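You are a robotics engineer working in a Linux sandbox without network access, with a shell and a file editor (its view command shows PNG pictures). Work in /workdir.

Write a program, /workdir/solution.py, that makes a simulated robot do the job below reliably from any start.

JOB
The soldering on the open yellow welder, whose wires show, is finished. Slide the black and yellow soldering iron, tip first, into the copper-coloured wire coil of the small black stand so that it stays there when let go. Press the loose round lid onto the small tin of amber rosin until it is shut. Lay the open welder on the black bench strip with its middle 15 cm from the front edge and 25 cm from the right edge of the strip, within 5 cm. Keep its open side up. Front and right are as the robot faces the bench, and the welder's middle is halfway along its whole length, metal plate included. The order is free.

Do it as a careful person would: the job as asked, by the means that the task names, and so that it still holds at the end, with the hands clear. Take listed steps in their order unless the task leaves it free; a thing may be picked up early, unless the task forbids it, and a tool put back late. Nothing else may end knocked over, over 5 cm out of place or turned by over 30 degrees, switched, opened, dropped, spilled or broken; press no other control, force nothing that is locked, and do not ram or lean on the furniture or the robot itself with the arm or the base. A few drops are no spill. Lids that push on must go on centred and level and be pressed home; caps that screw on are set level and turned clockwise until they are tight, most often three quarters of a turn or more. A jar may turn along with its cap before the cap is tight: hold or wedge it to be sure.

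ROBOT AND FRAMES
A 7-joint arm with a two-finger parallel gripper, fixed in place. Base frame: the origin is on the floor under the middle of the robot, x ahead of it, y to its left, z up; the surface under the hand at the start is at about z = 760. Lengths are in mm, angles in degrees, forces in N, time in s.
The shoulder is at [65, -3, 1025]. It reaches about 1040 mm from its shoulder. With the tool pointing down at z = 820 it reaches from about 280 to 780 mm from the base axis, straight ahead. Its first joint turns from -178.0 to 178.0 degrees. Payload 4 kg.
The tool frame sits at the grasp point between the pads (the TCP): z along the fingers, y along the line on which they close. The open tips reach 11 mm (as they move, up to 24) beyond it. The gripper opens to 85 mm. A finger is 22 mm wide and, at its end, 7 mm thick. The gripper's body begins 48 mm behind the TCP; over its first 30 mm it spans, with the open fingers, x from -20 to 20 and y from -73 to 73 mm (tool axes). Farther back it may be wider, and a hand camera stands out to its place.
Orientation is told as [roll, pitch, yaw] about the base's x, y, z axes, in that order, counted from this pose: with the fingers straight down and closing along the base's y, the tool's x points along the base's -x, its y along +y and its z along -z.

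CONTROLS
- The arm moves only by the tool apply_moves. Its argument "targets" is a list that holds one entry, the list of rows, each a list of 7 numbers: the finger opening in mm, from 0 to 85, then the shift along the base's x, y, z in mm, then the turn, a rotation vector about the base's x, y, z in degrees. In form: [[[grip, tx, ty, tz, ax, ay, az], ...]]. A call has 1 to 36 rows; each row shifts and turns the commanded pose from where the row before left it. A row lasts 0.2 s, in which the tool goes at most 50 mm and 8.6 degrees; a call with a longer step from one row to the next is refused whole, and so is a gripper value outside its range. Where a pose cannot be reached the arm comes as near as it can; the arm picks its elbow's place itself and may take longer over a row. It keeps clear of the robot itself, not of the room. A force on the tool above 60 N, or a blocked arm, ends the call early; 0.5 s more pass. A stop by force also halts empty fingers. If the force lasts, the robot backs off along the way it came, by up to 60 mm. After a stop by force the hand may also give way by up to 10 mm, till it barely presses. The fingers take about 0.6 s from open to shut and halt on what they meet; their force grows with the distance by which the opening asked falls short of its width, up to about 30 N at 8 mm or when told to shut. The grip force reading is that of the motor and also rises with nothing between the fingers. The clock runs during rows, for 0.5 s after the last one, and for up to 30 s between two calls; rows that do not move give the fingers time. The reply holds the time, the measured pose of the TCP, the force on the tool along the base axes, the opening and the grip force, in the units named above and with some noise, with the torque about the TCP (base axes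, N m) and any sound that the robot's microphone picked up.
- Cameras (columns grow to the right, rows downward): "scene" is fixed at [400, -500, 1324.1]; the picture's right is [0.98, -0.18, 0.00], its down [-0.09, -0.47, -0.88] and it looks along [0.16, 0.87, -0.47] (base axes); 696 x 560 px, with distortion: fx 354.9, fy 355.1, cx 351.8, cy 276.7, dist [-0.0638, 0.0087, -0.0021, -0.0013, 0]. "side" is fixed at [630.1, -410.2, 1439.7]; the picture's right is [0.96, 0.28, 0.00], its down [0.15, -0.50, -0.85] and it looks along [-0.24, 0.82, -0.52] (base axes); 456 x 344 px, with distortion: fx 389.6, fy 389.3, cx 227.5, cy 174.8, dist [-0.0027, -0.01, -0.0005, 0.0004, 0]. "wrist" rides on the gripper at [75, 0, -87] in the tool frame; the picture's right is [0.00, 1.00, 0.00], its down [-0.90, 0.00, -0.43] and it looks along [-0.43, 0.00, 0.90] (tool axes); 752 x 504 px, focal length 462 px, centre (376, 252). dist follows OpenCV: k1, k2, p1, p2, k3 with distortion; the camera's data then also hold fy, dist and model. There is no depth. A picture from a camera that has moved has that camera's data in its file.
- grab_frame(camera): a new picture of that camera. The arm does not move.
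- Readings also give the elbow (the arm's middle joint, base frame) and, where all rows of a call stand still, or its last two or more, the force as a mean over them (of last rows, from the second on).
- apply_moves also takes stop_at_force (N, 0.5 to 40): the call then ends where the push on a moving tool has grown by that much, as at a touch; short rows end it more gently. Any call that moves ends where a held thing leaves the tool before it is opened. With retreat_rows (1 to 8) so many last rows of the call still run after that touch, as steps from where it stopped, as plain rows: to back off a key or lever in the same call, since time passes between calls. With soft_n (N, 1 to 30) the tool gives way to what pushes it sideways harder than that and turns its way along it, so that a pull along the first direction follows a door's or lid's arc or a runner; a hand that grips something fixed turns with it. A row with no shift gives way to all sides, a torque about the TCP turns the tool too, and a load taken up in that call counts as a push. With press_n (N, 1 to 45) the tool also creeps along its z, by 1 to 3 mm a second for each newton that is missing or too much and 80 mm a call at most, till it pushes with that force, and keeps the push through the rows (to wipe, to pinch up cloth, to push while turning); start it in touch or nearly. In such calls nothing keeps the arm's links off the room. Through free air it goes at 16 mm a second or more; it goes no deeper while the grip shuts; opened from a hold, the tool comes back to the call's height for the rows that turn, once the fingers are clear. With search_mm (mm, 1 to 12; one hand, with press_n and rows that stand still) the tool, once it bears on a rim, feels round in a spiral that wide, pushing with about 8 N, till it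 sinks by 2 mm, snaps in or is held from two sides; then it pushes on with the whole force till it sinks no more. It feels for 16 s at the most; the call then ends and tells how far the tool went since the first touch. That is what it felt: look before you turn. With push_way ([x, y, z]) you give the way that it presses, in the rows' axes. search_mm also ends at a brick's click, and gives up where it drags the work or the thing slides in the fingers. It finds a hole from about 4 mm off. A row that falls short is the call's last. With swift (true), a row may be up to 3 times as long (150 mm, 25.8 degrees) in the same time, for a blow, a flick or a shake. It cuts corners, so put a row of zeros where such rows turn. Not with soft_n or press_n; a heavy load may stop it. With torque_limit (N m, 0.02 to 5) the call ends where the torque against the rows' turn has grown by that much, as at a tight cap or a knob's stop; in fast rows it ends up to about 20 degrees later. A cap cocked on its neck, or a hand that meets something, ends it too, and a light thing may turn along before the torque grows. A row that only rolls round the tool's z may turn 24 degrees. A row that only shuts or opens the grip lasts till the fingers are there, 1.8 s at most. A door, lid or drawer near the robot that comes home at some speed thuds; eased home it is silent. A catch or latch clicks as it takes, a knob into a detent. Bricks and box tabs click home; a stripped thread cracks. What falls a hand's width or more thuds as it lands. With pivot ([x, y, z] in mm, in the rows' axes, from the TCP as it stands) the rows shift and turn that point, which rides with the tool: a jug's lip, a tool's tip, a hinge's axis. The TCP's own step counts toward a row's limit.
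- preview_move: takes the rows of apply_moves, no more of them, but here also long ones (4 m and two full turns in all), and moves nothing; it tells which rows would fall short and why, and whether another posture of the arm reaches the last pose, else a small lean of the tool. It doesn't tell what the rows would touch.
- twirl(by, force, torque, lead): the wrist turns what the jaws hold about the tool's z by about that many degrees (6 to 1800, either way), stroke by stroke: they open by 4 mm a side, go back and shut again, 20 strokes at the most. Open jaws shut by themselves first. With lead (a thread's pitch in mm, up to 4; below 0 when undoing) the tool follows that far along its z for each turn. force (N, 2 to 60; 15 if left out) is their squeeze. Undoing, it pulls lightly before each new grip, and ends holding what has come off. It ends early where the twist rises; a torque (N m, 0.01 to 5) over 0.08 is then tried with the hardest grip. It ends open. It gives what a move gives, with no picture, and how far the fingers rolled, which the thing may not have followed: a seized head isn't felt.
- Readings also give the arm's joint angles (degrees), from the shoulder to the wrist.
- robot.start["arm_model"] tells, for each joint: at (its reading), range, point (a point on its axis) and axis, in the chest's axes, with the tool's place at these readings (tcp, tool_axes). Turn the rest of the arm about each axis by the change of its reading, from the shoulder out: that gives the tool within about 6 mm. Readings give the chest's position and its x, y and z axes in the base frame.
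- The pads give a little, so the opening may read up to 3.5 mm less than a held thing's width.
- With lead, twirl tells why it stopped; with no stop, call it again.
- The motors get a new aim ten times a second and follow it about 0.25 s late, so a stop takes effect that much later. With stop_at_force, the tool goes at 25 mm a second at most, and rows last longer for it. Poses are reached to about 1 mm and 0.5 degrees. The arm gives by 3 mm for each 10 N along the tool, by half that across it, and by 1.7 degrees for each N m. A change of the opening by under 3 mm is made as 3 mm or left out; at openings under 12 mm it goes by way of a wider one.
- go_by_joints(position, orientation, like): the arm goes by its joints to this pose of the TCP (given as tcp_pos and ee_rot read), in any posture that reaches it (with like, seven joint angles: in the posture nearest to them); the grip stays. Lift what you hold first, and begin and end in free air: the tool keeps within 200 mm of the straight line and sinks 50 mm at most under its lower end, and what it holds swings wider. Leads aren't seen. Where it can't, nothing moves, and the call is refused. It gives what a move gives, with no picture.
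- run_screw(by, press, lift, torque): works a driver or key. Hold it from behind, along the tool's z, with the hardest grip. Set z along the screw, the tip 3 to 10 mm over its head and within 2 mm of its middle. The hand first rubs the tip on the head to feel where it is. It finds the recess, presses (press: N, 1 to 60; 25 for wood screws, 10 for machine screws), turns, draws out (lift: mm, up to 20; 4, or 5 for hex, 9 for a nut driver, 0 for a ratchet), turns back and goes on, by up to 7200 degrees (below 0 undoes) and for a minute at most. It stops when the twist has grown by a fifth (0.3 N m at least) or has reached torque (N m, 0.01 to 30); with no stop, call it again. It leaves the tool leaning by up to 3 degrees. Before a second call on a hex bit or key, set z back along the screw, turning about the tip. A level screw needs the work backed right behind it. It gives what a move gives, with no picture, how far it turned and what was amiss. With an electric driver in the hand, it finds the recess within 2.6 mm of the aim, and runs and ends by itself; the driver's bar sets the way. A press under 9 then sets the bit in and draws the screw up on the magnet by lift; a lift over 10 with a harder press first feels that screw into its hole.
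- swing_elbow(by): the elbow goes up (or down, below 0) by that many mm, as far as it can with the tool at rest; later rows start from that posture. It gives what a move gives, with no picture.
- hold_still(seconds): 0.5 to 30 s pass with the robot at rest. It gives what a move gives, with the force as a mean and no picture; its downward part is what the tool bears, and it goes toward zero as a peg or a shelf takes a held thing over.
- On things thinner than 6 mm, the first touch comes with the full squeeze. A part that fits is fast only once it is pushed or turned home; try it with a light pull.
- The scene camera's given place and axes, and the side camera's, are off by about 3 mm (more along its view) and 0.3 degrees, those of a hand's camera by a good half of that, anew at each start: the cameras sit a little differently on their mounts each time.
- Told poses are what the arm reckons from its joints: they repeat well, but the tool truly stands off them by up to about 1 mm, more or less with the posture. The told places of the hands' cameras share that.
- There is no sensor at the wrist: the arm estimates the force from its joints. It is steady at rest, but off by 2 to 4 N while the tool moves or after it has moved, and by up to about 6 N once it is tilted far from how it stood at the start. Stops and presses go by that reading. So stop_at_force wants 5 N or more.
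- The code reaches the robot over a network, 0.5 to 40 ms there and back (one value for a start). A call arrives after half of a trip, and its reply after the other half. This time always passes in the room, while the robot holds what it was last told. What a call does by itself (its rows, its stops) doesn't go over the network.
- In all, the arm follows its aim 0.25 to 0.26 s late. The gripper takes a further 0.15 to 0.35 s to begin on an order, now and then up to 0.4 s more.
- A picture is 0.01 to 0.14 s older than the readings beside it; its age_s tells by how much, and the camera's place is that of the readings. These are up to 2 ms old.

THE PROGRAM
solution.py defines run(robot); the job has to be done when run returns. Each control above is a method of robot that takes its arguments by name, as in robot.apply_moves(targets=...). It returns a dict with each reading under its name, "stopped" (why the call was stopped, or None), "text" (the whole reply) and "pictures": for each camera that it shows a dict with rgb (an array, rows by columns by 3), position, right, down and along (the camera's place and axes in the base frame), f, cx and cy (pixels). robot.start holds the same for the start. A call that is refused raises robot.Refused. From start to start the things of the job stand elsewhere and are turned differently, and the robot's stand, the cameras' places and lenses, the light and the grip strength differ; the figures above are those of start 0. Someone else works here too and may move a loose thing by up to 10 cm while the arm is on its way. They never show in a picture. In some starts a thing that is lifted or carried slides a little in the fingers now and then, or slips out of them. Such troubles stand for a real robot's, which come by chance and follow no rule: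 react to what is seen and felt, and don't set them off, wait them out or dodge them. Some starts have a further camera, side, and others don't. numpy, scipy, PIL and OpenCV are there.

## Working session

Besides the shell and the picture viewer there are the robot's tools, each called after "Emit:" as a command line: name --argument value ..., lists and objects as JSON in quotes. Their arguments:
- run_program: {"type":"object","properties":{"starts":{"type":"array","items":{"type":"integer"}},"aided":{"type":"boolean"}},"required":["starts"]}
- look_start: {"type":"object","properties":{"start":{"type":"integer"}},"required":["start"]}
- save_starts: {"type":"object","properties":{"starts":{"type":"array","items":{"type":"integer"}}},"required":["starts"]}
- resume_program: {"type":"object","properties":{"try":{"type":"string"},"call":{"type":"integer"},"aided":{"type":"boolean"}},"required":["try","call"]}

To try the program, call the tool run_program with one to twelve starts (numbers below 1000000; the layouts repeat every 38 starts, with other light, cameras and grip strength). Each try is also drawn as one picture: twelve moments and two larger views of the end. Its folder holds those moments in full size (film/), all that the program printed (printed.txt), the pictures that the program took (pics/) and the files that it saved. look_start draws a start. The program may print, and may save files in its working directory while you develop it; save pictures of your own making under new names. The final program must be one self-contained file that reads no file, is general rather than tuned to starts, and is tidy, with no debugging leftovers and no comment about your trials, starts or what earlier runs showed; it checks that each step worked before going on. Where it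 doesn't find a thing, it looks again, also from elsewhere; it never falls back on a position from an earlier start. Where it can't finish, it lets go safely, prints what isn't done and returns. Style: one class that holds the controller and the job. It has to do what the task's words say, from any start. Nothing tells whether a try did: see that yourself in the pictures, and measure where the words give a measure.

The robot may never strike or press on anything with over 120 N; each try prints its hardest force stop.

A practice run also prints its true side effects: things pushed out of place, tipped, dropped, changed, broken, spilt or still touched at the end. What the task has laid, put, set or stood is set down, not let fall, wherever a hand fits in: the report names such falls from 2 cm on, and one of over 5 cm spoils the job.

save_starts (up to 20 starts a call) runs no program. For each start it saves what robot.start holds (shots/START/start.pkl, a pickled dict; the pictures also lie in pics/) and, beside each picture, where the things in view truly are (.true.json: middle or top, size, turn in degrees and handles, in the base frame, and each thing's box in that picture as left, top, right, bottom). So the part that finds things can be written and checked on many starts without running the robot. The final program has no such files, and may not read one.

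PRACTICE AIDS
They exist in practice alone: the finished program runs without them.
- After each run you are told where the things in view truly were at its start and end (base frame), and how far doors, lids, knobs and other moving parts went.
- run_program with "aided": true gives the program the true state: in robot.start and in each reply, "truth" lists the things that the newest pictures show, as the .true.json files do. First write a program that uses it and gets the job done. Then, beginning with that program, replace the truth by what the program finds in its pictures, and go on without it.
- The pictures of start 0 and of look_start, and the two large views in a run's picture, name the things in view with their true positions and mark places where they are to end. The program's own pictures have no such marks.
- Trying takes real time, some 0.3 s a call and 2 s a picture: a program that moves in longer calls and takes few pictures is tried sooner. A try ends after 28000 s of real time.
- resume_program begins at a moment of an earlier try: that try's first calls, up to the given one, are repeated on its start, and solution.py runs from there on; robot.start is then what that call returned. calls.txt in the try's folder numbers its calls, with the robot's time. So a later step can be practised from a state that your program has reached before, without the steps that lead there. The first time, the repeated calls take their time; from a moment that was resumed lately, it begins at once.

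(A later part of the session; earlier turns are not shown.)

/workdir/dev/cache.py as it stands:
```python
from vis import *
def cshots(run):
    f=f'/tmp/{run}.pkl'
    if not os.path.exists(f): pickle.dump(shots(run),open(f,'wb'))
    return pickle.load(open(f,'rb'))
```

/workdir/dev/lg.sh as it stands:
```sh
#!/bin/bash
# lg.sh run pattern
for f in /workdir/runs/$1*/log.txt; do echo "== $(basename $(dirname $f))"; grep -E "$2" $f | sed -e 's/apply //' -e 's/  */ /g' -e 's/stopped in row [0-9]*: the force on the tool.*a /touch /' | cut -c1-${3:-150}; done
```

Emit:
run_program --starts '[18,19,20,22,23,24,25,26,28,29]' --aided true

```text
start 18: the program ran to its end; ended at 172 s after 122 calls; force stops 0; side effects: none; picture: runs/018_start18/film.png
truly, at the start (base frame, mm): soldering iron middle [391.0, 290.0, 773.0], turned 54.0 degrees; iron stand coil top [247.0, 530.0, 795.0], turned -136.0 degrees; rosin tin middle [148.0, 607.0, 770.0], turned -84.0 degrees; open welder middle [575.0, 330.0, 786.0], turned -34.0 degrees; black bench strip top [116.0, 527.0, 760.0], turned -45.0 degrees; stripped cord end middle [620.0, 242.0, 763.0], turned 162.0 degrees; cord tail middle [675.0, 233.0, 766.0]; strain relief middle [729.0, 227.0, 768.0], turned -6.0 degrees; solder wire middle [590.0, 431.0, 761.0], turned -45.0 degrees; long bolt middle [763.0, 259.0, 763.0], turned 64.0 degrees; long bolt middle [783.0, 219.0, 763.0], turned -85.0 degrees; long bolt middle [771.0, 291.0, 763.0], turned -122.0 degrees; driver bit middle [820.0, 167.0, 778.0], turned to -0.0 degrees (shut 0.0, open 360.0)
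truly, at the end (base frame, mm): soldering iron middle [194.0, 479.0, 840.0], turned -50.0 degrees; iron stand coil top [247.0, 530.0, 795.0], turned -136.0 degrees; rosin tin middle [148.0, 609.0, 770.0], turned -84.0 degrees; open welder middle [434.0, 220.0, 786.0], turned -34.0 degrees; black bench strip top [116.0, 527.0, 760.0], turned -45.0 degrees; stripped cord end middle [620.0, 242.0, 763.0], turned 162.0 degrees; cord tail middle [675.0, 233.0, 766.0]; solder wire middle [590.0, 431.0, 761.0], turned -45.0 degrees; strain relief middle [729.0, 227.0, 768.0], turned -6.0 degrees; iron stand middle [226.0, 509.0, 804.0], turned -45.0 degrees; long-nose pliers middle [446.0, 564.0, 766.0], turned 10.0 degrees; long bolt middle [763.0, 259.0, 763.0], turned 64.0 degrees; iron cord middle [505.0, 593.0, 1054.0]; long bolt middle [715.0, 404.0, 763.0], turned -154.0 degrees
truly, parts that move: driver bit turns from 0 (shut) to 360 (open) degrees: -0 at the start, -0 to -0 on the way, -0 at the end; pliers handle turns from 0 (shut) to 28 (open) degrees: 0 at the start, 0 to 0 on the way, 0 at the end
Done: the tin is shut, the iron is in its stand and the welder is in its place.
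t 171.5 calls 122 pics 32 cpu 9

start 19: the program ran to its end; ended at 422 s after 347 calls; force stops 0; side effects: none; picture: runs/018_start19/film.png
truly, at the start (base frame, mm): soldering iron middle [497.0, 255.0, 773.0], turned 54.0 degrees; iron stand coil top [354.0, 495.0, 795.0], turned -136.0 degrees; rosin tin middle [289.0, 567.0, 770.0], turned -30.0 degrees; open welder middle [681.0, 294.0, 786.0], turned -34.0 degrees; black bench strip top [223.0, 492.0, 760.0], turned -45.0 degrees; iron stand middle [332.0, 474.0, 804.0], turned -45.0 degrees; short screw middle [520.0, 442.0, 762.0], turned -25.0 degrees; long-nose pliers middle [552.0, 529.0, 766.0], turned 10.0 degrees; heater plate middle [358.0, 629.0, 771.0], turned -47.0 degrees; pliers handle middle [523.0, 551.0, 766.0], turned to 0.0 degrees (shut 0.0, open 28.0); rosin tin lid middle [92.0, 545.0, 764.0], turned -45.0 degrees; short screw middle [620.0, 467.0, 762.0], turned -49.0 degrees; heater plate middle [419.0, 665.0, 771.0], turned -45.0 degrees; housing screw middle [638.0, 457.0, 762.0], turned 42.0 degrees; housing screw middle [649.0, 441.0, 762.0], turned 85.0 degrees; iron cord middle [749.0, 503.0, 1037.0]
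truly, at the end (base frame, mm): soldering iron middle [300.0, 443.0, 840.0], turned -49.0 degrees; iron stand coil top [354.0, 495.0, 795.0], turned -136.0 degrees; rosin tin middle [290.0, 567.0, 770.0], turned -30.0 degrees; open welder middle [536.0, 183.0, 786.0], turned -34.0 degrees; black bench strip top [223.0, 492.0, 760.0], turned -45.0 degrees; stripped cord end middle [726.0, 206.0, 763.0], turned 162.0 degrees; cord tail middle [781.0, 197.0, 766.0]; solder wire middle [696.0, 396.0, 761.0], turned -45.0 degrees; strain relief middle [835.0, 192.0, 768.0], turned -6.0 degrees; iron stand middle [332.0, 474.0, 804.0], turned -45.0 degrees; long-nose pliers middle [552.0, 529.0, 766.0], turned 10.0 degrees; long bolt middle [869.0, 223.0, 763.0], turned 64.0 degrees; iron cord middle [611.0, 558.0, 1054.0]; long bolt middle [821.0, 368.0, 763.0], turned -154.0 degrees
truly, parts that move: pliers handle turns from 0 (shut) to 28 (open) degrees: 0 at the start, 0 to 0 on the way, 0 at the end
Setback: the lid has slid in the fingers.
Setback: the lid has slid in the fingers.
Setback: the lid does not go over the rim.
Setback: the lid does not go over the rim.
Done: the tin is shut, the iron is in its stand and the welder is in its place.
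t 422.3 calls 347 pics 74 cpu 15

start 20: the program ran to its end; ended at 165 s after 120 calls; force stops 0; side effects: none; picture: runs/018_start20/film.png
truly, at the start (base frame, mm): soldering iron middle [462.0, 290.0, 773.0], turned 54.0 degrees; iron stand coil top [318.0, 530.0, 795.0], turned -136.0 degrees; rosin tin middle [297.0, 392.0, 770.0], turned -54.0 degrees; open welder middle [646.0, 330.0, 786.0], turned -34.0 degrees; black bench strip top [187.0, 527.0, 760.0], turned -45.0 degrees; stripped cord end middle [690.0, 242.0, 763.0], turned 162.0 degrees; cord tail middle [745.0, 233.0, 766.0]
truly, at the end (base frame, mm): soldering iron middle [265.0, 478.0, 840.0], turned -48.0 degrees; iron stand coil top [318.0, 530.0, 795.0], turned -136.0 degrees; rosin tin middle [297.0, 393.0, 770.0], turned -54.0 degrees; open welder middle [504.0, 220.0, 786.0], turned -34.0 degrees; black bench strip top [187.0, 527.0, 760.0], turned -45.0 degrees; rosin tin lid middle [297.0, 393.0, 779.0], turned -76.0 degrees; cord tail middle [745.0, 233.0, 766.0]; strain relief middle [800.0, 227.0, 768.0], turned -6.0 degrees; iron stand middle [297.0, 509.0, 804.0], turned -45.0 degrees; long-nose pliers middle [516.0, 564.0, 766.0], turned 10.0 degrees; long bolt middle [834.0, 259.0, 763.0], turned 64.0 degrees; iron cord middle [576.0, 593.0, 1055.0]; long bolt middle [842.0, 291.0, 763.0], turned -122.0 degrees; long bolt middle [802.0, 385.0, 763.0], turned -104.0 degrees
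truly, parts that move: pliers handle turns from 0 (shut) to 28 (open) degrees: 0 at the start, 0 to 0 on the way, 0 at the end
Done: the tin is shut, the iron is in its stand and the welder is in its place.
t 165.5 calls 120 pics 32 cpu 9

start 22: the program ran to its end; ended at 168 s after 120 calls; force stops 0; side effects: none; picture: runs/018_start22/film.png
truly, at the start (base frame, mm): soldering iron middle [426.0, 254.0, 773.0], turned 54.0 degrees; iron stand coil top [283.0, 495.0, 795.0], turned -136.0 degrees; rosin tin middle [123.0, 390.0, 770.0], turned 6.0 degrees; open welder middle [611.0, 294.0, 786.0], turned -34.0 degrees; black bench strip top [152.0, 491.0, 760.0], turned -45.0 degrees; iron stand middle [261.0, 474.0, 804.0], turned -45.0 degrees; short screw middle [449.0, 442.0, 762.0], turned -25.0 degrees; long-nose pliers middle [481.0, 529.0, 766.0], turned 10.0 degrees; iron cord middle [678.0, 502.0, 1037.0]; pliers handle middle [452.0, 551.0, 766.0], turned to 0.0 degrees (shut 0.0, open 28.0); housing screw middle [567.0, 457.0, 762.0], turned 42.0 degrees; housing screw middle [578.0, 441.0, 762.0], turned 85.0 degrees; solder wire middle [625.0, 396.0, 761.0], turned -45.0 degrees; short screw middle [614.0, 447.0, 762.0], turned -28.0 degrees; heater plate middle [287.0, 629.0, 771.0], turned -47.0 degrees
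truly, at the end (base frame, mm): soldering iron middle [230.0, 444.0, 840.0], turned -51.0 degrees; iron stand coil top [283.0, 495.0, 795.0], turned -136.0 degrees; rosin tin middle [123.0, 390.0, 770.0], turned 6.0 degrees; open welder middle [465.0, 183.0, 786.0], turned -34.0 degrees; black bench strip top [152.0, 491.0, 760.0], turned -45.0 degrees; stripped cord end middle [655.0, 206.0, 763.0], turned 162.0 degrees; cord tail middle [710.0, 197.0, 766.0]; solder wire middle [625.0, 396.0, 761.0], turned -45.0 degrees; strain relief middle [765.0, 192.0, 768.0], turned -6.0 degrees; iron stand middle [262.0, 475.0, 804.0], turned -45.0 degrees; rosin tin lid middle [123.0, 390.0, 779.0], turned -58.0 degrees; long-nose pliers middle [481.0, 529.0, 766.0], turned 10.0 degrees; iron cord middle [541.0, 557.0, 1054.0]; long bolt middle [799.0, 223.0, 763.0], turned 64.0 degrees
truly, parts that move: pliers handle turns from 0 (shut) to 28 (open) degrees: 0 at the start, 0 to 0 on the way, 0 at the end
Done: the tin is shut, the iron is in its stand and the welder is in its place.
t 168.0 calls 120 pics 32 cpu 10

start 23: the program ran to its end; ended at 170 s after 121 calls; force stops 0; side effects: none; picture: runs/018_start23/film.png
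truly, at the start (base frame, mm): soldering iron middle [462.0, 290.0, 773.0], turned 54.0 degrees; iron stand coil top [318.0, 530.0, 795.0], turned -136.0 degrees; rosin tin middle [149.0, 475.0, 770.0], turned -139.0 degrees; open welder middle [646.0, 330.0, 786.0], turned -34.0 degrees; black bench strip top [187.0, 527.0, 760.0], turned -45.0 degrees; iron stand middle [297.0, 509.0, 804.0], turned -45.0 degrees; short screw middle [484.0, 478.0, 762.0], turned -25.0 degrees; long-nose pliers middle [516.0, 564.0, 766.0], turned 10.0 degrees; solder wire middle [660.0, 431.0, 761.0], turned -45.0 degrees; stripped cord end middle [690.0, 242.0, 763.0], turned 162.0 degrees; iron cord middle [714.0, 538.0, 1037.0]; pliers handle middle [488.0, 587.0, 766.0], turned to 0.0 degrees (shut 0.0, open 28.0)
truly, at the end (base frame, mm): soldering iron middle [265.0, 479.0, 840.0], turned -48.0 degrees; iron stand coil top [318.0, 531.0, 795.0], turned -136.0 degrees; rosin tin middle [149.0, 475.0, 770.0], turned -139.0 degrees; open welder middle [506.0, 220.0, 786.0], turned -33.0 degrees; black bench strip top [187.0, 527.0, 760.0], turned -45.0 degrees; cord tail middle [745.0, 233.0, 766.0]; solder wire middle [660.0, 431.0, 761.0], turned -45.0 degrees; strain relief middle [800.0, 227.0, 768.0], turned -6.0 degrees; iron stand middle [297.0, 510.0, 804.0], turned -45.0 degrees; long-nose pliers middle [516.0, 564.0, 766.0], turned 10.0 degrees; long bolt middle [834.0, 259.0, 763.0], turned 64.0 degrees; iron cord middle [579.0, 593.0, 1057.0]
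truly, parts that move: pliers handle turns from 0 (shut) to 28 (open) degrees: 0 at the start, 0 to 0 on the way, 0 at the end
Done: the tin is shut, the iron is in its stand and the welder is in its place.
t 169.7 calls 121 pics 32 cpu 9

start 24: the program ran to its end; ended at 200 s after 146 calls; force stops 0; side effects: none; picture: runs/018_start24/film.png
truly, at the start (base frame, mm): soldering iron middle [426.0, 254.0, 773.0], turned 54.0 degrees; iron stand coil top [283.0, 495.0, 795.0], turned -136.0 degrees; rosin tin middle [293.0, 385.0, 770.0], turned -41.0 degrees; open welder middle [611.0, 294.0, 786.0], turned -34.0 degrees; black bench strip top [152.0, 491.0, 760.0], turned -45.0 degrees; rosin tin lid middle [21.0, 544.0, 764.0], turned -45.0 degrees; iron stand middle [261.0, 474.0, 804.0], turned -45.0 degrees; heater plate middle [287.0, 629.0, 771.0], turned -47.0 degrees; heater plate middle [348.0, 665.0, 771.0], turned -45.0 degrees
truly, at the end (base frame, mm): soldering iron middle [229.0, 443.0, 840.0], turned -50.0 degrees; iron stand coil top [283.0, 495.0, 795.0], turned -136.0 degrees; rosin tin middle [293.0, 385.0, 770.0], turned -41.0 degrees; open welder middle [469.0, 183.0, 786.0], turned -34.0 degrees; black bench strip top [152.0, 491.0, 760.0], turned -45.0 degrees; stripped cord end middle [655.0, 206.0, 763.0], turned 162.0 degrees; rosin tin lid middle [293.0, 385.0, 779.0], turned -171.0 degrees; cord tail middle [710.0, 197.0, 766.0]; solder wire middle [625.0, 396.0, 761.0], turned -45.0 degrees; strain relief middle [765.0, 192.0, 768.0], turned -6.0 degrees; iron stand middle [261.0, 474.0, 804.0], turned -45.0 degrees; long-nose pliers middle [481.0, 529.0, 766.0], turned 10.0 degrees; long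 bolt middle [799.0, 223.0, 763.0], turned 64.0 degrees; iron cord middle [543.0, 558.0, 1058.0]; long bolt middle [751.0, 368.0, 763.0], turned -154.0 degrees
truly, parts that move: pliers handle turns from 0 (shut) to 28 (open) degrees: 0 at the start, 0 to 0 on the way, 0 at the end
Setback: the lid slipped out of the fingers.
Done: the tin is shut, the iron is in its stand and the welder is in its place.
t 199.6 calls 146 pics 38 cpu 9

start 25: the program ran to its end; ended at 573 s after 415 calls; force stops 0; side effects: none; picture: runs/018_start25/film.png
truly, at the start (base frame, mm): soldering iron middle [481.0, -172.0, 773.0], turned 9.0 degrees; iron stand coil top [550.0, 99.0, 795.0], turned 179.0 degrees; rosin tin middle [349.0, 418.0, 770.0], turned -154.0 degrees; open welder middle [640.0, -274.0, 786.0], turned -79.0 degrees; black bench strip top [455.0, 190.0, 760.0], turned -90.0 degrees; iron stand middle [520.0, 100.0, 804.0], turned -90.0 degrees; short screw middle [630.0, -55.0, 762.0], turned -70.0 degrees; iron cord middle [835.0, -175.0, 1037.0]; long-nose pliers middle [714.0, -17.0, 766.0], turned -35.0 degrees; pliers handle middle [710.0, 20.0, 766.0], turned to 0.0 degrees (shut 0.0, open 28.0); short screw middle [719.0, -109.0, 762.0], turned -94.0 degrees; housing screw middle [724.0, -128.0, 762.0], turned -3.0 degrees; housing screw middle [721.0, -147.0, 762.0], turned 40.0 degrees; solder wire middle [722.0, -213.0, 761.0], turned -90.0 degrees; short screw middle [750.0, -169.0, 762.0], turned -73.0 degrees; heater plate middle [648.0, 191.0, 771.0], turned -92.0 degrees
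truly, at the end (base frame, mm): soldering iron middle [476.0, 101.0, 840.0], turned -95.0 degrees; iron stand coil top [550.0, 100.0, 795.0], turned 179.0 degrees; rosin tin middle [349.0, 418.0, 770.0], turned -154.0 degrees; open welder middle [459.0, -247.0, 786.0], turned -79.0 degrees; black bench strip top [455.0, 190.0, 760.0], turned -90.0 degrees; rosin tin lid middle [404.0, 320.0, 764.0], turned -89.0 degrees; iron stand middle [520.0, 100.0, 804.0], turned -90.0 degrees; heater plate middle [648.0, 191.0, 771.0], turned -92.0 degrees; heater plate middle [716.0, 173.0, 771.0], turned -91.0 degrees; housing cover middle [767.0, 378.0, 773.0], turned -82.0 degrees; housing cover middle [698.0, 544.0, 808.0], turned -86.0 degrees; heater plate middle [784.0, 214.0, 771.0], turned -88.0 degrees; pliers handle middle [710.0, 20.0, 766.0], turned to -0.0 degrees (shut 0.0, open 28.0); long-nose pliers middle [714.0, -17.0, 766.0], turned -35.0 degrees
truly, parts that move: pliers handle turns from 0 (shut) to 28 (open) degrees: 0 at the start, 0 to 0 on the way, -0 at the end
Setback: the tin is no longer where it was.
Setback: a pose was out of reach.
Setback: a pose was out of reach.
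Setback: the tin is no longer where it was.
Setback: a pose was out of reach.
Setback: a pose was out of reach.
Setback: the tin is no longer where it was.
Setback: a pose was out of reach.
Setback: the tin is no longer where it was.
Not done: the rosin tin is not shut.
t 572.9 calls 415 pics 119 cpu 20

start 26: the program ran to its end; ended at 197 s after 149 calls; force stops 0; side effects: none; picture: runs/018_start26/film.png
truly, at the start (base frame, mm): soldering iron middle [497.0, 325.0, 773.0], turned 54.0 degrees; iron stand coil top [354.0, 565.0, 795.0], turned -136.0 degrees; rosin tin middle [241.0, 441.0, 770.0], turned 109.0 degrees; open welder middle [681.0, 365.0, 786.0], turned -34.0 degrees; black bench strip top [223.0, 562.0, 760.0], turned -45.0 degrees; iron stand middle [332.0, 545.0, 804.0], turned -45.0 degrees; short screw middle [519.0, 513.0, 762.0], turned -25.0 degrees
truly, at the end (base frame, mm): soldering iron middle [300.0, 514.0, 840.0], turned -50.0 degrees; iron stand coil top [353.0, 566.0, 795.0], turned -136.0 degrees; rosin tin middle [241.0, 442.0, 770.0], turned 109.0 degrees; open welder middle [538.0, 257.0, 786.0], turned -34.0 degrees; black bench strip top [223.0, 562.0, 760.0], turned -45.0 degrees; cord tail middle [781.0, 268.0, 766.0]; rosin tin lid middle [241.0, 442.0, 779.0], turned -64.0 degrees; strain relief middle [835.0, 263.0, 768.0], turned -6.0 degrees; iron stand middle [332.0, 545.0, 804.0], turned -45.0 degrees; long-nose pliers middle [552.0, 600.0, 766.0], turned 10.0 degrees; iron cord middle [612.0, 627.0, 1055.0]; pliers handle middle [523.0, 622.0, 766.0], turned to -0.0 degrees (shut 0.0, open 28.0)
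truly, parts that move: pliers handle turns from 0 (shut) to 28 (open) degrees: 0 at the start, 0 to 0 on the way, -0 at the end; driver bit turns from 0 (shut) to 360 (open) degrees: -0 at the start, -0 to -0 on the way, -0 at the end; driver trigger turns from 0 (shut) to 6 (open) degrees: -0 at the start, -0 to -0 on the way, -0 at the end
Done: the tin is shut, the iron is in its stand and the welder is in its place.
t 197.2 calls 149 pics 42 cpu 12

start 28: the program ran to its end; ended at 203 s after 143 calls; force stops 0; side effects: none; picture: runs/018_start28/film.png
truly, at the start (base frame, mm): soldering iron middle [426.0, 254.0, 773.0], turned 54.0 degrees; iron stand coil top [283.0, 495.0, 795.0], turned -136.0 degrees; rosin tin middle [108.0, 472.0, 770.0], turned -100.0 degrees; open welder middle [611.0, 294.0, 786.0], turned -34.0 degrees; black bench strip top [152.0, 491.0, 760.0], turned -45.0 degrees; iron stand middle [261.0, 474.0, 804.0], turned -45.0 degrees; heater plate middle [287.0, 629.0, 771.0], turned -47.0 degrees; rosin tin lid middle [21.0, 544.0, 764.0], turned -45.0 degrees; short screw middle [449.0, 442.0, 762.0], turned -25.0 degrees; long-nose pliers middle [481.0, 529.0, 766.0], turned 10.0 degrees; pliers handle middle [452.0, 551.0, 766.0], turned to 0.0 degrees (shut 0.0, open 28.0); heater plate middle [348.0, 665.0, 771.0], turned -45.0 degrees; short screw middle [550.0, 467.0, 762.0], turned -49.0 degrees; housing screw middle [567.0, 457.0, 762.0], turned 42.0 degrees; heater plate middle [367.0, 742.0, 771.0], turned -43.0 degrees
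truly, at the end (base frame, mm): soldering iron middle [230.0, 443.0, 840.0], turned -44.0 degrees; iron stand coil top [282.0, 495.0, 795.0], turned -136.0 degrees; rosin tin middle [108.0, 473.0, 770.0], turned -100.0 degrees; open welder middle [467.0, 186.0, 786.0], turned -34.0 degrees; black bench strip top [152.0, 491.0, 760.0], turned -45.0 degrees; stripped cord end middle [655.0, 206.0, 763.0], turned 162.0 degrees; cord tail middle [710.0, 197.0, 766.0]; strain relief middle [765.0, 192.0, 768.0], turned -6.0 degrees; iron stand middle [261.0, 474.0, 804.0], turned -45.0 degrees; long-nose pliers middle [481.0, 529.0, 766.0], turned 10.0 degrees; long bolt middle [799.0, 223.0, 763.0], turned 64.0 degrees; iron cord middle [543.0, 557.0, 1058.0]; long bolt middle [751.0, 368.0, 763.0], turned -154.0 degrees
truly, parts that move: pliers handle turns from 0 (shut) to 28 (open) degrees: 0 at the start, 0 to 0 on the way, 0 at the end
Setback: the iron slipped out of the fingers.
Done: the tin is shut, the iron is in its stand and the welder is in its place.
t 203.0 calls 143 pics 37 cpu 9

start 29: the program ran to its end; ended at 170 s after 122 calls; force stops 0; side effects: none; picture: runs/018_start29/film.png
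truly, at the start (base frame, mm): soldering iron middle [426.0, 325.0, 773.0], turned 54.0 degrees; iron stand coil top [283.0, 565.0, 795.0], turned -136.0 degrees; rosin tin middle [141.0, 554.0, 770.0], turned -150.0 degrees; open welder middle [611.0, 365.0, 786.0], turned -34.0 degrees; black bench strip top [152.0, 562.0, 760.0], turned -45.0 degrees; stripped cord end middle [655.0, 277.0, 763.0], turned 162.0 degrees; cord tail middle [710.0, 268.0, 766.0]
truly, at the end (base frame, mm): soldering iron middle [230.0, 514.0, 840.0], turned -50.0 degrees; iron stand coil top [283.0, 565.0, 795.0], turned -136.0 degrees; rosin tin middle [141.0, 556.0, 770.0], turned -150.0 degrees; open welder middle [466.0, 254.0, 786.0], turned -34.0 degrees; black bench strip top [152.0, 562.0, 760.0], turned -45.0 degrees; stripped cord end middle [655.0, 277.0, 763.0], turned 162.0 degrees; cord tail middle [710.0, 268.0, 766.0]; strain relief middle [765.0, 263.0, 768.0], turned -6.0 degrees; iron stand middle [262.0, 545.0, 804.0], turned -45.0 degrees; long-nose pliers middle [481.0, 600.0, 766.0], turned 10.0 degrees; iron cord middle [540.0, 629.0, 1054.0]
truly, parts that move: pliers handle turns from 0 (shut) to 28 (open) degrees: 0 at the start, 0 to 0 on the way, 0 at the end
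Done: the tin is shut, the iron is in its stand and the welder is in its place.
t 169.9 calls 122 pics 32 cpu 10
```

```bash
cd /workdir/dev; sed -e 's/apply //' -e 's/  */ /g' ../runs/018_start25/log.txt | cut -c1-170 | sed -n 20,110p
```

```text
 match stand [492.3 101. 836. -0. -35. ] 0.94 err [ 1.2 1. -0.3 1. 0. ]
 match welder [ 639.6 -271.7 786. 280.7 0. ] 0.75 err [-0.4 2.3 0. -0.3 0. ]
 find_strip [ 0. 307.5 601.5] 288.9613983501092 ('true', 0.0, 320, 480)
 calibrate [-2.4 0.8 2.6]
16 30.6 x0.8 go_by locate/look_at/look_from [335.6 308.2 960. ] F [ 0.2 0.1 -1.1] w 85.2 q [ 69 10 10 119 26 38 -66]
17 31.4 x1.9 locate/look_at/look_from [335.8 308.2 959.9] F [ 0.3 0.1 -1.2] w 85.2 q [ 69 10 10 119 26 38 -66]
 pic 5 locate/look_at/look_from
 match lid [400. 320.4 768. 0.1 0. ] 1.00 err [-0. 0.4 0. ]
19 34.2 x0.8 go_by measure_lid/look_at/look_from [409.8 322.3 915.3] F [ 0.3 0.3 -1.2] w 85.2 q [ 43 31 2 90 -2 61 -28]
20 34.9 x1.0 measure_lid/look_at/look_from [409.4 322.3 915.4] F [ 0.2 0.1 -1.1] w 85.2 q [ 43 31 2 90 -2 61 -28]
 pic 6 measure_lid/look_at/look_from
 match lid [400.5 320.3 770.9 0. 0. ] 0.99 err [0.5 0.3 2.9]
 fit lid [399.9 320.1 767. 0. -0.2] 1.00 err [-0.1 0.1 -1. ]
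 fit lid [399.9 320.1 767.1 45. 0.1] 1.00 err [-0.1 0.1 -0.9]
 fit lid [399.9 320.1 767.1 90. 0.2] 1.00 err [-0.1 0.1 -0.9]
 fit lid [399.9 320.1 767. 135. 0.3] 1.00 err [-0.1 0.1 -1. ]
22 36.9 x0.7 go_by locate/look_at/look_from [573.5 308.1 959.9] F [-1.1 0.9 -1.4] w 85.2 q [ 40 29 6 89 11 41 -34]
23 37.6 x2.1 locate/look_at/look_from [573.4 307.9 959.9] F [-1.7 1.1 -1.4] w 85.2 q [ 40 29 6 89 11 41 -34]
 pic 7 locate/look_at/look_from
 match tin [721.7 417.6 780. -7.8 0. ] 0.56 err [372.7 -0.4 0. ]
25 39.0 x0.9 go_by locate/look_at/look_from [628.1 402. 955.8] F [-0.7 1.4 -1.4] w 85.2 q [ 48 39 10 76 15 38 -41]
26 39.7 x1.0 locate/look_at/look_from [628. 400.9 956.6] F [-0.5 0.3 -0.7] w 85.2 q [ 48 39 10 76 15 39 -41]
 pic 8 locate/look_at/look_from
 match tin [727.6 424.6 780. 3.2 0. ] 0.37 err [378.6 6.6 0. ]
28 42.6 x0.7 go_by locate/look_at/look_from [661.4 386.8 968.9] F [0.6 0.5 0. ] w 85.2 q [ 40 54 17 36 -10 80 -20]
29 43.4 x1.6 locate/look_at/look_from [661.4 387.1 969.1] F [0.5 0.5 0.1] w 85.2 q [ 40 54 17 36 -10 80 -20]
 pic 9 locate/look_at/look_from
 match tin [731. 419.6 780. 5. 0. ] 0.46 err [382. 1.6 0. ]
32 46.2 x0.8 take_lid/hover/move [364.6 286.7 885.7] F [-0.2 0. 0. ] w 85.2 q [ 45 16 2 130 -4 10 4]
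33 47.6 x0.7 take_lid/hover/move [365.5 287.3 818.9] F [-0.4 0. 0.4] w 85.2 q [ 42 27 -1 134 -5 -6 5]
 pic 10 _run_code/shut_tin/take_lid
 fit lid [400. 319.8 768. 43.3 0. ] 1.00 err [ 0. -0.2 0. ]
35 48.8 x0.8 shut_tin/take_lid/move [400.1 320.3 811.8] F [-0.5 0.1 -0.4] w 85.2 q [ 43 31 0 126 -5 -1 5]
36 51.0 x1.2 take/feel/move [400.1 320. 780.9] F [-0.4 0.9 -0.3] w 85.2 q [ 42 36 -1 126 -4 -7 5]
37 52.6 x1.4 take_lid/take/set_opening [400.1 320. 781.1] F [ 0. 0.9 -0.4] w 64.3 q [ 42 36 -1 126 -4 -7 5]
 pic 11 _run_code/shut_tin/put_lid_on
 fit lid [400.3 320. 768. 43.3 -0. ] 0.90 err [ 0.3 -0. 0. ]
 lid_shows_at [-5.2 0.1 12. ] [([400.0, 320.0, 764.0], 0), ([349.0, 418.0, 770.0], 0)]
39 54.3 x1.7 shut_tin/put_lid_on/move [400.3 319.4 811.1] F [-0.2 1.2 -1. ] w 64.3 q [ 43 31 0 126 -4 -1 5]
41 58.3 x1.8 view_from/carry/move [689.5 395.2 830.7] F [-0.4 -0.5 -1.1] w 64.3 q [35 55 6 65 -8 36 5]
 pic 12 put_lid_on/sight_tin/view_from
 fit tin [725.8 411.1 780.1 5. 0. ] 0.32 err [376.8 -6.9 0.1]
43 60.0 x1.6 view_from/carry/move [705.5 404. 908. ] F [ 0. -0.1 -0.9] w 64.3 q [34 52 6 54 -7 49 4]
 pic 13 put_lid_on/sight_tin/view_from
 match tin [794.7 430.9 780. 5.6 0. ] 0.48 err [445.7 12.9 0. ]
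45 61.8 x1.6 view_from/carry/move [754.5 405.6 830.4] F [-1. 0.6 0.2] w 64.3 q [32 64 6 43 -7 49 5]
 pic 14 put_lid_on/sight_tin/view_from
 fit tin [791.8 422.1 780. 5.6 0. ] 0.32 err [442.8 4.1 0. ]
47 63.7 x1.8 view_from/carry/move [705.2 375.4 907.9] F [0.6 0.4 0.1] w 64.3 q [32 50 5 59 -7 48 6]
 pic 15 put_lid_on/sight_tin/view_from
 match tin [733.9 425.2 780. -2.9 0. ] 0.43 err [384.9 7.2 0. ]
49 65.6 x1.6 view_from/carry/move [692.8 400.1 830.8] F [ 0.2 1.4 -0.4] w 64.3 q [35 56 5 63 -6 38 4]
 pic 16 put_lid_on/sight_tin/view_from
 fit tin [720.4 415.7 780. -2.9 -0. ] 0.23 err [371.4 -2.3 0. ]
51 68.2 x1.9 view_from/carry/move [771.9 448.8 907.3] F [-0.6 0.4 -1.1] w 64.3 q [32 76 7 2 -7 78 0]
 pic 17 put_lid_on/sight_tin/view_from
 match tin [752. 447.5 780. 0.2 0. ] 0.48 err [403. 29.5 0. ]
53 70.5 x1.8 view_from/carry/move [710.9 422.1 830.7] F [-0.1 0.5 -0.9] w 64.3 q [ 37 60 11 54 -12 43 5]
 pic 18 put_lid_on/sight_tin/view_from
 fit tin [750.6 433.5 780. 0.2 0. ] 0.17 err [401.6 15.5 0. ]
55 73.6 x1.8 lay_down/carry/move [400.2 320.6 831.4] F [ 0.2 0.3 -1.4] w 64.3 q [ 44 28 1 125 -11 3 11]
56 76.7 x1.8 lay_down/feel/move [400.1 320. 781. ] F [-0.9 1.2 0. ] w 64.3 q [ 41 36 -2 126 -10 -7 11] !! stopped in row 12: the force on the tool changed by as much []
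57 77.6 x1.7 lay_down/feel/move [400.1 320.2 781. ] F [-0.9 1. 2.1] w 64.3 q [ 42 36 -2 126 -10 -7 11]
58 78.8 x1.2 lay_down/release/set_opening [400.2 320.2 779.9] F [-0.1 0.3 -0.1] w 85.2 q [ 42 36 -2 126 -11 -7 11]
59 80.3 x1.3 lay_down/release/move [400.3 320.3 835. ] F [-0.1 1. -0.9] w 85.2 q [ 45 28 2 125 -11 4 11]
60 81.5 x0.8 let_go/rise/move [400. 320.1 860. ] F [-0.5 0. -1. ] w 85.2 q [ 46 24 4 123 -10 9 10]
61 82.6 x1.1 look_at/look_from/move [400.1 320. 930. ] F [-0.5 0. -1.3] w 85.2 q [ 51 16 9 118 -7 23 6]
62 86.7 x0.7 go_by locate/look_at/look_from [335.8 305. 960. ] F [-0.6 1. -1. ] w 85.2 q [ 82 10 25 120 21 36 -61]
63 87.5 x1.7 locate/look_at/look_from [335.9 305.1 960.1] F [-0.6 1. -1. ] w 85.2 q [ 82 10 25 120 21 36 -60]
 pic 19 locate/look_at/look_from
 match lid [400.2 320.3 768. 0. 0. ] 1.00 err [0.2 0.3 0. ]
65 90.1 x0.7 go_by measure_lid/look_at/look_from [409.2 322.6 915.2] F [-0.7 1. -0.1] w 85.2 q [ 44 31 2 90 -3 61 -27]
66 90.8 x1.0 measure_lid/look_at/look_from [409.1 322.9 915.6] F [-0.5 0.9 0.3] w 85.2 q [ 44 31 2 90 -3 61 -27]
 pic 20 measure_lid/look_at/look_from
 match lid [400.8 320.2 771.1 0. 0. ] 0.99 err [0.8 0.2 3.1]
 fit lid [400.2 320. 766.9 0. -0.3] 1.00 err [ 0.2 0. -1.1]
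 fit lid [400.2 320. 766.9 45. -0.1] 0.99 err [ 0.2 0. -1.1]
 fit lid [400.2 320. 766.9 90. 0.1] 1.00 err [ 0.2 0. -1.1]
 fit lid [400.2 320. 766.9 135. 0.4] 1.00 err [ 0.2 0. -1.1]
68 93.5 x0.8 go_by locate/look_at/look_from [666.7 407.7 959.8] F [ 0.6 -0.2 -0.7] w 85.2 q [ 50 49 27 55 -12 57 -20]
69 94.2 x1.8 locate/look_at/look_from [666.3 408.1 960.3] F [-0.1 -0.1 -1. ] w 85.2 q [ 50 49 27 55 -12 57 -20]
 pic 21 locate/look_at/look_from
 match tin [732.5 423.6 780. -4.2 0. ] 0.51 err [383.5 5.6 0. ]
72 96.9 x0.8 take_lid/hover/move [365.7 287.8 884.4] F [ 1.1 0.9 -0.9] w 85.2 q [ 47 16 5 130 -9 10 10]
73 98.3 x0.9 take_lid/hover/move [365.6 287.2 818.8] F [ 0.7 -0.9 -0.2] w 85.2 q [ 41 27 -2 134 -10 -5 11]
 pic 22 _run_code/shut_tin/take_lid
 fit lid [400.5 320. 768. 43.2 0. ] 1.00 err [0.5 0. 0. ]
75 99.5 x0.8 shut_tin/take_lid/move [401.1 320.7 810.4] F [-0.2 -0.2 -0.8] w 85.2 q [ 42 32 -1 126 -10 -1 11]
76 101.5 x1.2 take/feel/move [401. 320.5 779.8] F [-0.1 1.7 -0.2] w 85.2 q [ 41 36 -2 126 -10 -7 11]
77 103.1 x1.4 take_lid/take/set_opening [400.9 320.2 780.3] F [ 0.4 -0.7 -0.5] w 64.8 q [ 42 36 -2 126 -10 -7 11]
 pic 23 _run_code/shut_tin/put_lid_on
```

```bash
cd /workdir/dev; ./lg.sh 018_start19 'lid_shows_at|FAIL|moved|snap|press_down|fit tin|calibrate' 150
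```

```text
== 018_start19
 calibrate [-0.7 0.3 1.1]
 lid_shows_at [-0.2 0. 11. ] [([92.0, 545.0, 764.0], 0), ([289.0, 567.0, 770.0], 0)]
 fit tin [289.2 566. 779.9 -0.1 0. ] 0.45 err [ 0.2 -1. -0.1]
 fit tin [289.3 567.4 780.2 -3.4 -0. ] 0.65 err [0.3 0.4 0.2]
 lid_shows_at [-1.1 0.1 11. ] [([272.0, 525.0, 813.0], 0), ([289.0, 567.0, 770.0], 0)]
44 54.7 x1.9 shut_tin/put_lid_on/press_down [289.9 569.2 797.2] F [-0.6 0.9 6.1] w 64.5 q [ 62 56 -14 66 13 60 -9]
 fit tin [289.4 567.1 780.4 -3.4 -0. ] 0.90 err [0.4 1.1 0.4]
 lid_shows_at [-2.8 0.1 11. ] [([271.0, 523.0, 814.0], 5), ([289.0, 566.0, 770.0], 0)]
!! FAIL the lid has slid in the fingers
 lid_shows_at [-0.5 0.2 11. ] [([92.0, 546.0, 764.0], 0), ([289.0, 566.0, 770.0], 0)]
 fit tin [289.5 567.3 780.3 0. -0. ] 0.70 err [0.5 1.3 0.3]
 lid_shows_at [ 0. -0.4 10.8] [([272.0, 523.0, 813.0], 0), ([289.0, 566.0, 770.0], 0)]
80 98.0 x1.9 shut_tin/put_lid_on/press_down [290.1 570.2 798.8] F [-1.2 -0.5 7.8] w 64.5 q [64 55 -7 66 7 59 -4]
 fit tin [289.4 567.2 780.5 0. -0. ] 0.90 err [0.4 0.2 0.5]
 lid_shows_at [-1.7 -0.1 11.1] [([272.0, 522.0, 814.0], 1), ([289.0, 567.0, 770.0], 0)]
89 107.0 x2.5 shut_tin/put_lid_on/press_down [290.2 567.4 798.8] F [-0.2 -1.4 7.5] w 64.5 q [64 55 -8 66 7 59 -4]
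 fit tin [289.3 566.3 780.4 0. -0. ] 0.50 err [ 0.3 -0.7 0.4]
 fit tin [289.9 567.5 780.1 -2.3 -0. ] 0.60 err [0.9 0.5 0.1]
 lid_shows_at [ 0.1 0.2 10.8] [([273.0, 524.0, 814.0], 0), ([289.0, 567.0, 770.0], 0)]
100 117.6 x1.9 shut_tin/put_lid_on/press_down [289.8 568.7 798. ] F [-1.3 0. 7.2] w 64.5 q [64 55 -8 66 8 59 -5]
 fit tin [289.6 567.6 780.3 -2.4 -0. ] 0.90 err [0.6 0.6 0.3]
 lid_shows_at [-2.2 0.2 10.9] [([271.0, 523.0, 815.0], 3), ([289.0, 567.0, 770.0], 0)]
!! FAIL the lid has slid in the fingers
 lid_shows_at [-0.1 0.1 11. ] [([93.0, 546.0, 764.0], 0), ([289.0, 567.0, 770.0], 0)]
 fit tin [289.9 567.6 780.3 -0.1 -0. ] 0.72 err [0.9 0.6 0.3]
 lid_shows_at [-0.5 0. 11.2] [([271.0, 522.0, 812.0], 0), ([289.0, 567.0, 770.0], 0)]
135 159.9 x2.3 shut_tin/put_lid_on/press_down [290.1 568.3 798.9] F [ 0.1 -0.9 7.5] w 64.5 q [64 55 -8 66 7 60 -4]
 fit tin [289.3 566.4 780.2 -0.1 -0. ] 0.50 err [ 0.3 -0.6 0.2]
 fit tin [289.8 567.2 780.3 5.9 -0. ] 0.95 err [0.8 0.2 0.3]
 lid_shows_at [-0.2 0.3 11. ] [([273.0, 520.0, 814.0], 1), ([289.0, 567.0, 770.0], 0)]
148 172.4 x1.5 shut_tin/put_lid_on/press_down [290.5 568.5 798.9] F [-1.6 0.3 8.2] w 64.5 q [64 55 -8 66 8 59 -4]
 fit tin [289.8 567.3 780.4 5.9 -0. ] 0.90 err [0.8 0.3 0.4]
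 lid_shows_at [-0.3 0.3 10.9] [([272.0, 522.0, 815.0], 1), ([289.0, 567.0, 770.0], 0)]
156 180.5 x2.2 shut_tin/put_lid_on/press_down [290.4 569.5 798.9] F [-0.6 -2. 8.1] w 64.5 q [64 55 -8 66 8 59 -5]
 fit tin [289.3 566.5 780.3 5.9 0. ] 0.53 err [ 0.3 -0.5 0.3]
 lid_shows_at [-0.7 -0.1 10.9] [([272.0, 523.0, 815.0], 1), ([289.0, 567.0, 770.0], 0)]
163 187.8 x1.7 shut_tin/put_lid_on/press_down [289.2 566.3 798.3] F [-1.2 0.3 7.1] w 64.5 q [64 54 -8 67 8 58 -5]
 lid_shows_at [ 0.5 -0.1 10.7] [([92.0, 547.0, 764.0], 0), ([290.0, 567.0, 770.0], 0)]
 fit tin [289.5 566.6 779.9 -0. 0. ] 0.60 err [-0.5 -0.4 -0.1]
 lid_shows_at [ 0.4 0.1 10.8] [([273.0, 523.0, 813.0], 0), ([290.0, 567.0, 770.0], 0)]
197 228.9 x1.6 shut_tin/put_lid_on/press_down [288.4 567.6 798.9] F [-2.3 -1.4 7.8] w 64.8 q [65 55 -8 66 8 59 -5]
 fit tin [290.1 567.6 780.2 -0. 0. ] 0.82 err [0.1 0.6 0.2]
 lid_shows_at [-0.3 0.6 11. ] [([271.0, 522.0, 814.0], 0), ([290.0, 567.0, 770.0], 0)]
204 236.2 x2.0 shut_tin/put_lid_on/press_down [291.1 568.1 799. ] F [ 0.5 -1.2 7.4] w 64.8 q [64 55 -8 66 7 59 -5]
 fit tin [290.2 567.8 780.4 -0. 0. ] 0.92 err [0.2 0.8 0.4]
 lid_shows_at [ 0.6 0.2 10.7] [([272.0, 523.0, 815.0], 0), ([290.0, 567.0, 770.0], 0)]
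211 243.4 x1.6 shut_tin/put_lid_on/press_down [290.6 568.6 798.9] F [-0.8 0.1 7.6] w 64.8 q [64 55 -8 66 8 59 -4]
 fit tin [290. 567.6 780.6 -0. 0. ] 0.90 err [-0. 0.6 0.6]
 lid_shows_at [-0.6 -0.1 10.9] [([272.0, 523.0, 814.0], 1), ([290.0, 567.0, 770.0], 0)]
223 255.2 x1.8 shut_tin/put_lid_on/press_down [290. 568.6 795.5] F [-0.2 -1.1 5.3] w 64.8 q [64 55 -8 66 8 59 -5]
 lid_shows_at [-1.4 0.4 11. ] [([290.0, 568.0, 781.0], 1), ([290.0, 568.0, 770.0], 0)]
 lid_shows_at [-0.3 0. 10.7] [([92.0, 546.0, 764.0], 0), ([290.0, 567.0, 770.0], 0)]
 fit tin [290. 566.6 779.9 -0. 0. ] 0.55 err [-0. -0.4 -0.1]
 lid_shows_at [-0.6 0.3 10.8] [([273.0, 522.0, 813.0], 0), ([290.0, 567.0, 770.0], 0)]
255 294.2 x2.4 shut_tin/put_lid_on/press_down [290.6 568.4 799. ] F [-0.9 -1.5 7.6] w 64.8 q [65 55 -6 66 6 60 -4]
 fit tin [290.1 568.2 780.1 0. -0. ] 0.62 err [0.1 1.2 0.1]
 lid_shows_at [ 0.6 -0.1 10.5] [([272.0, 522.0, 814.0], 0), ([290.0, 567.0, 770.0], 0)]
265 304.2 x2.0 shut_tin/put_lid_on/press_down [290.2 567.9 795.1] F [-0.8 -1.3 6.8] w 64.8 q [65 55 -6 67 6 58 -4]
 lid_shows_at [ 0.7 -0.2 10.6] [([290.0, 568.0, 780.0], 0), ([290.0, 567.0, 770.0], 0)]
279 321.2 x1.5 shut_tin/press_lid/press_down [290.9 568.5 808.9] F [-1.1 -0.4 6.7] w 0.0 q [ 76 54 17 66 -16 62 10]
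!! moved rosin tin [290.0, 567.0, 770.0] -30.0 -> [291.0, 571.0, 770.0] -30.0 0
!! moved rosin tin lid [290.0, 568.0, 780.0] -63.0 -> [291.0, 571.0, 779.0] -63.0 0
280 324.1 x1.7 shut_tin/press_lid/press_down [291.9 571.2 807.3] F [ -5.8 -10.7 44.5] w 0.0 q [ 76 55 17 66 -16 61 10] !! None ['heard:snap']
!! moved rosin tin [291.0, 571.0, 770.0] -30.0 -> [290.0, 567.0, 770.0] -30.0 0
!! moved rosin tin lid [291.0, 571.0, 779.0] -63.0 -> [290.0, 567.0, 779.0] -63.0 0
!! moved soldering iron [302.0, 444.0, 844.0] -52.0 -> [300.0, 443.0, 840.0] -49.0 60
```

```bash
cd /workdir/dev; cat off.py; cat show.py; sed -e 's/apply //' -e 's/  */ /g' ../runs/018_start25/log.txt | cut -c1-170 | sed -n 1,20p;  grep -h "match tin" ../runs/01[58]_*/log.txt | grep -v "err \[[34][0-9][0-9]" | awk '{for(i=1;i<=NF;i++) if($i=="err") print $(i-1)}' | sort | uniq -c | tr '\n' ';'
```

```text
import sys,time,importlib
from cache import *
import main as M
class FR: start=dict(tcp_pos=[0,0,0],ee_rot=[0,0,0],gripper_width=85,stopped=None,**{'joint angles':[0]*7})
J=M.BenchJob(FR)
def V(s):
    J.tcp,J.axes=s['p'],s['R']; v=J.view_of(s['pic']); v['rgb']=s['pic']['rgb']; return v
def tpose(T,n):
    if n=='lid': t=T['rosin tin lid']; return np.r_[np.add(t['centre'],[0,0,4]),0,0]
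    if n in('tin','rim'): t=T['rosin tin']; return np.r_[np.add(t['centre'],[0,0,10]),0,0]
    if n=='iron':
        t=T['soldering iron']; p=np.r_[t['centre'],t['yaw']+90,t['tilt']-90]; p[:3]=M.placed(p,[-2,0,0]); return p
    if n=='stand':
        t=T['iron stand coil']; p=np.r_[t['top'],t['yaw']+180,-35]; p[:3]=M.placed(p,[-72,0,0]); return p
    t=T['open welder']; return np.r_[t['centre'],t['yaw'],0]
def err(p,T,n):
    d=p-tpose(T,n); d[3]=M.wrap(d[3]); return d.round(1)
runs=sorted(r for r in os.listdir('../runs') if r[:3] in('005','006'))
def L(run):
    S=pickle.load(open(f'/workdir/runs/{run}/shots.pkl','rb'))
    for s in S: s['pic']['rgb']=cv2.imdecode(s['pic']['rgb'],1); s['pic']['position']=s['pic']['position']+s['R']@s['shift']
    return S
def bgr(s): return s['pic']['rgb'][...,::-1].copy()
from off import *
ims=[]
for a in sys.argv[3:]:
    r,k=a.split(':'); S=L(r)
    for i in k.split(','):
        im=bgr(S[int(i)]); cv2.putText(im,f"{r} {i} {S[int(i)]['tag'][-30:]}",(5,495),0,0.6,(0,255,0)); ims.append(im)
mont(ims,'../pics/a.png',int(sys.argv[1]),int(sys.argv[2]))
1 9.0 x0.8 go_by _run_code/find_bench/look_from [ 519.3 -83.7 1089.6] F [-0.7 -1.1 -0.7] w 85.2 q [-11 5 0 98 0 53 0]
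2 9.7 x2.0 _run_code/find_bench/look_from [ 519.4 -83.7 1089.6] F [-0.8 -1. -0.7] w 85.2 q [-11 5 0 98 0 53 0]
 pic 0 _run_code/find_bench/look_from
 find_strip [ 0. 307.5 601.5] 80.23044616495199 ('true', 0.0, 320, 480)
4 12.9 x0.9 go_by find_bench/survey/look_from [ 412.4 -235.5 1088.1] F [ 0.1 0.5 -1.5] w 85.2 q [-30 -1 15 107 -20 53 45]
5 13.7 x0.7 find_bench/survey/look_from [ 412.7 -235.4 1088.1] F [ 0.1 0.6 -1.5] w 85.2 q [-30 -1 15 107 -20 53 45]
 pic 1 find_bench/survey/look_from
7 16.3 x0.9 go_by find_bench/survey/look_from [ 443.4 -27.8 1088. ] F [-1.5 -0.5 -0.7] w 85.2 q [-15 -8 -8 113 -6 48 9]
8 17.0 x2.1 find_bench/survey/look_from [ 443.9 -27.8 1088.2] F [-0.7 0.6 -2.1] w 85.2 q [-15 -9 -8 113 -5 48 9]
 pic 2 find_bench/survey/look_from
10 20.1 x0.9 go_by find_bench/survey/look_from [ 412.5 186.7 1088.1] F [-0.9 -0.2 -1.3] w 85.2 q [ 22 -5 -15 110 16 51 -37]
11 20.9 x0.7 find_bench/survey/look_from [ 412.6 186.3 1088.2] F [-0.9 -0.2 -1.3] w 85.2 q [ 22 -5 -15 110 16 51 -37]
 pic 3 find_bench/survey/look_from
13 23.6 x0.7 go_by find_bench/survey/look_from [ 412.4 398.9 1087.9] F [ 0.3 -0.2 -1.9] w 85.2 q [ 67 16 9 87 20 58 -52]
14 24.3 x1.7 find_bench/survey/look_from [ 412.5 398.8 1088.2] F [ 0.3 -0.1 -1.9] w 85.2 q [ 67 16 9 87 20 58 -52]
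 pic 4 find_bench/survey/look_from
 match lid [399.6 322.7 768. 1.9 0. ] 0.92 err [-0.4 2.7 0. ]
 match tin [638.3 318.5 780. 6.9 0. ] 0.42 err [289.3 -99.5 0. ]
 match iron [ 481.8 -173. 773. 99.4 1.6] 0.84 err [ 0.5 1. 0.1 0.4 -0.4]
 match stand [492.3 101. 836. -0. -35. ] 0.94 err [ 1.2 1. -0.3 1. 0. ]
      1 0.38;      1 0.39;      1 0.40;      1 0.42;      1 0.46;      1 0.51;      2 0.52;      2 0.63;      1 0.73;      2 0.76;      1 0.81;      1 0.83;      1 0.85;      1 0.94;      3 0.99;     32 1.00;
```

```bash
cd /workdir/dev; python show.py 3 500 018_start25:0,3,4,5,7,8
```

```text
(no output)
```

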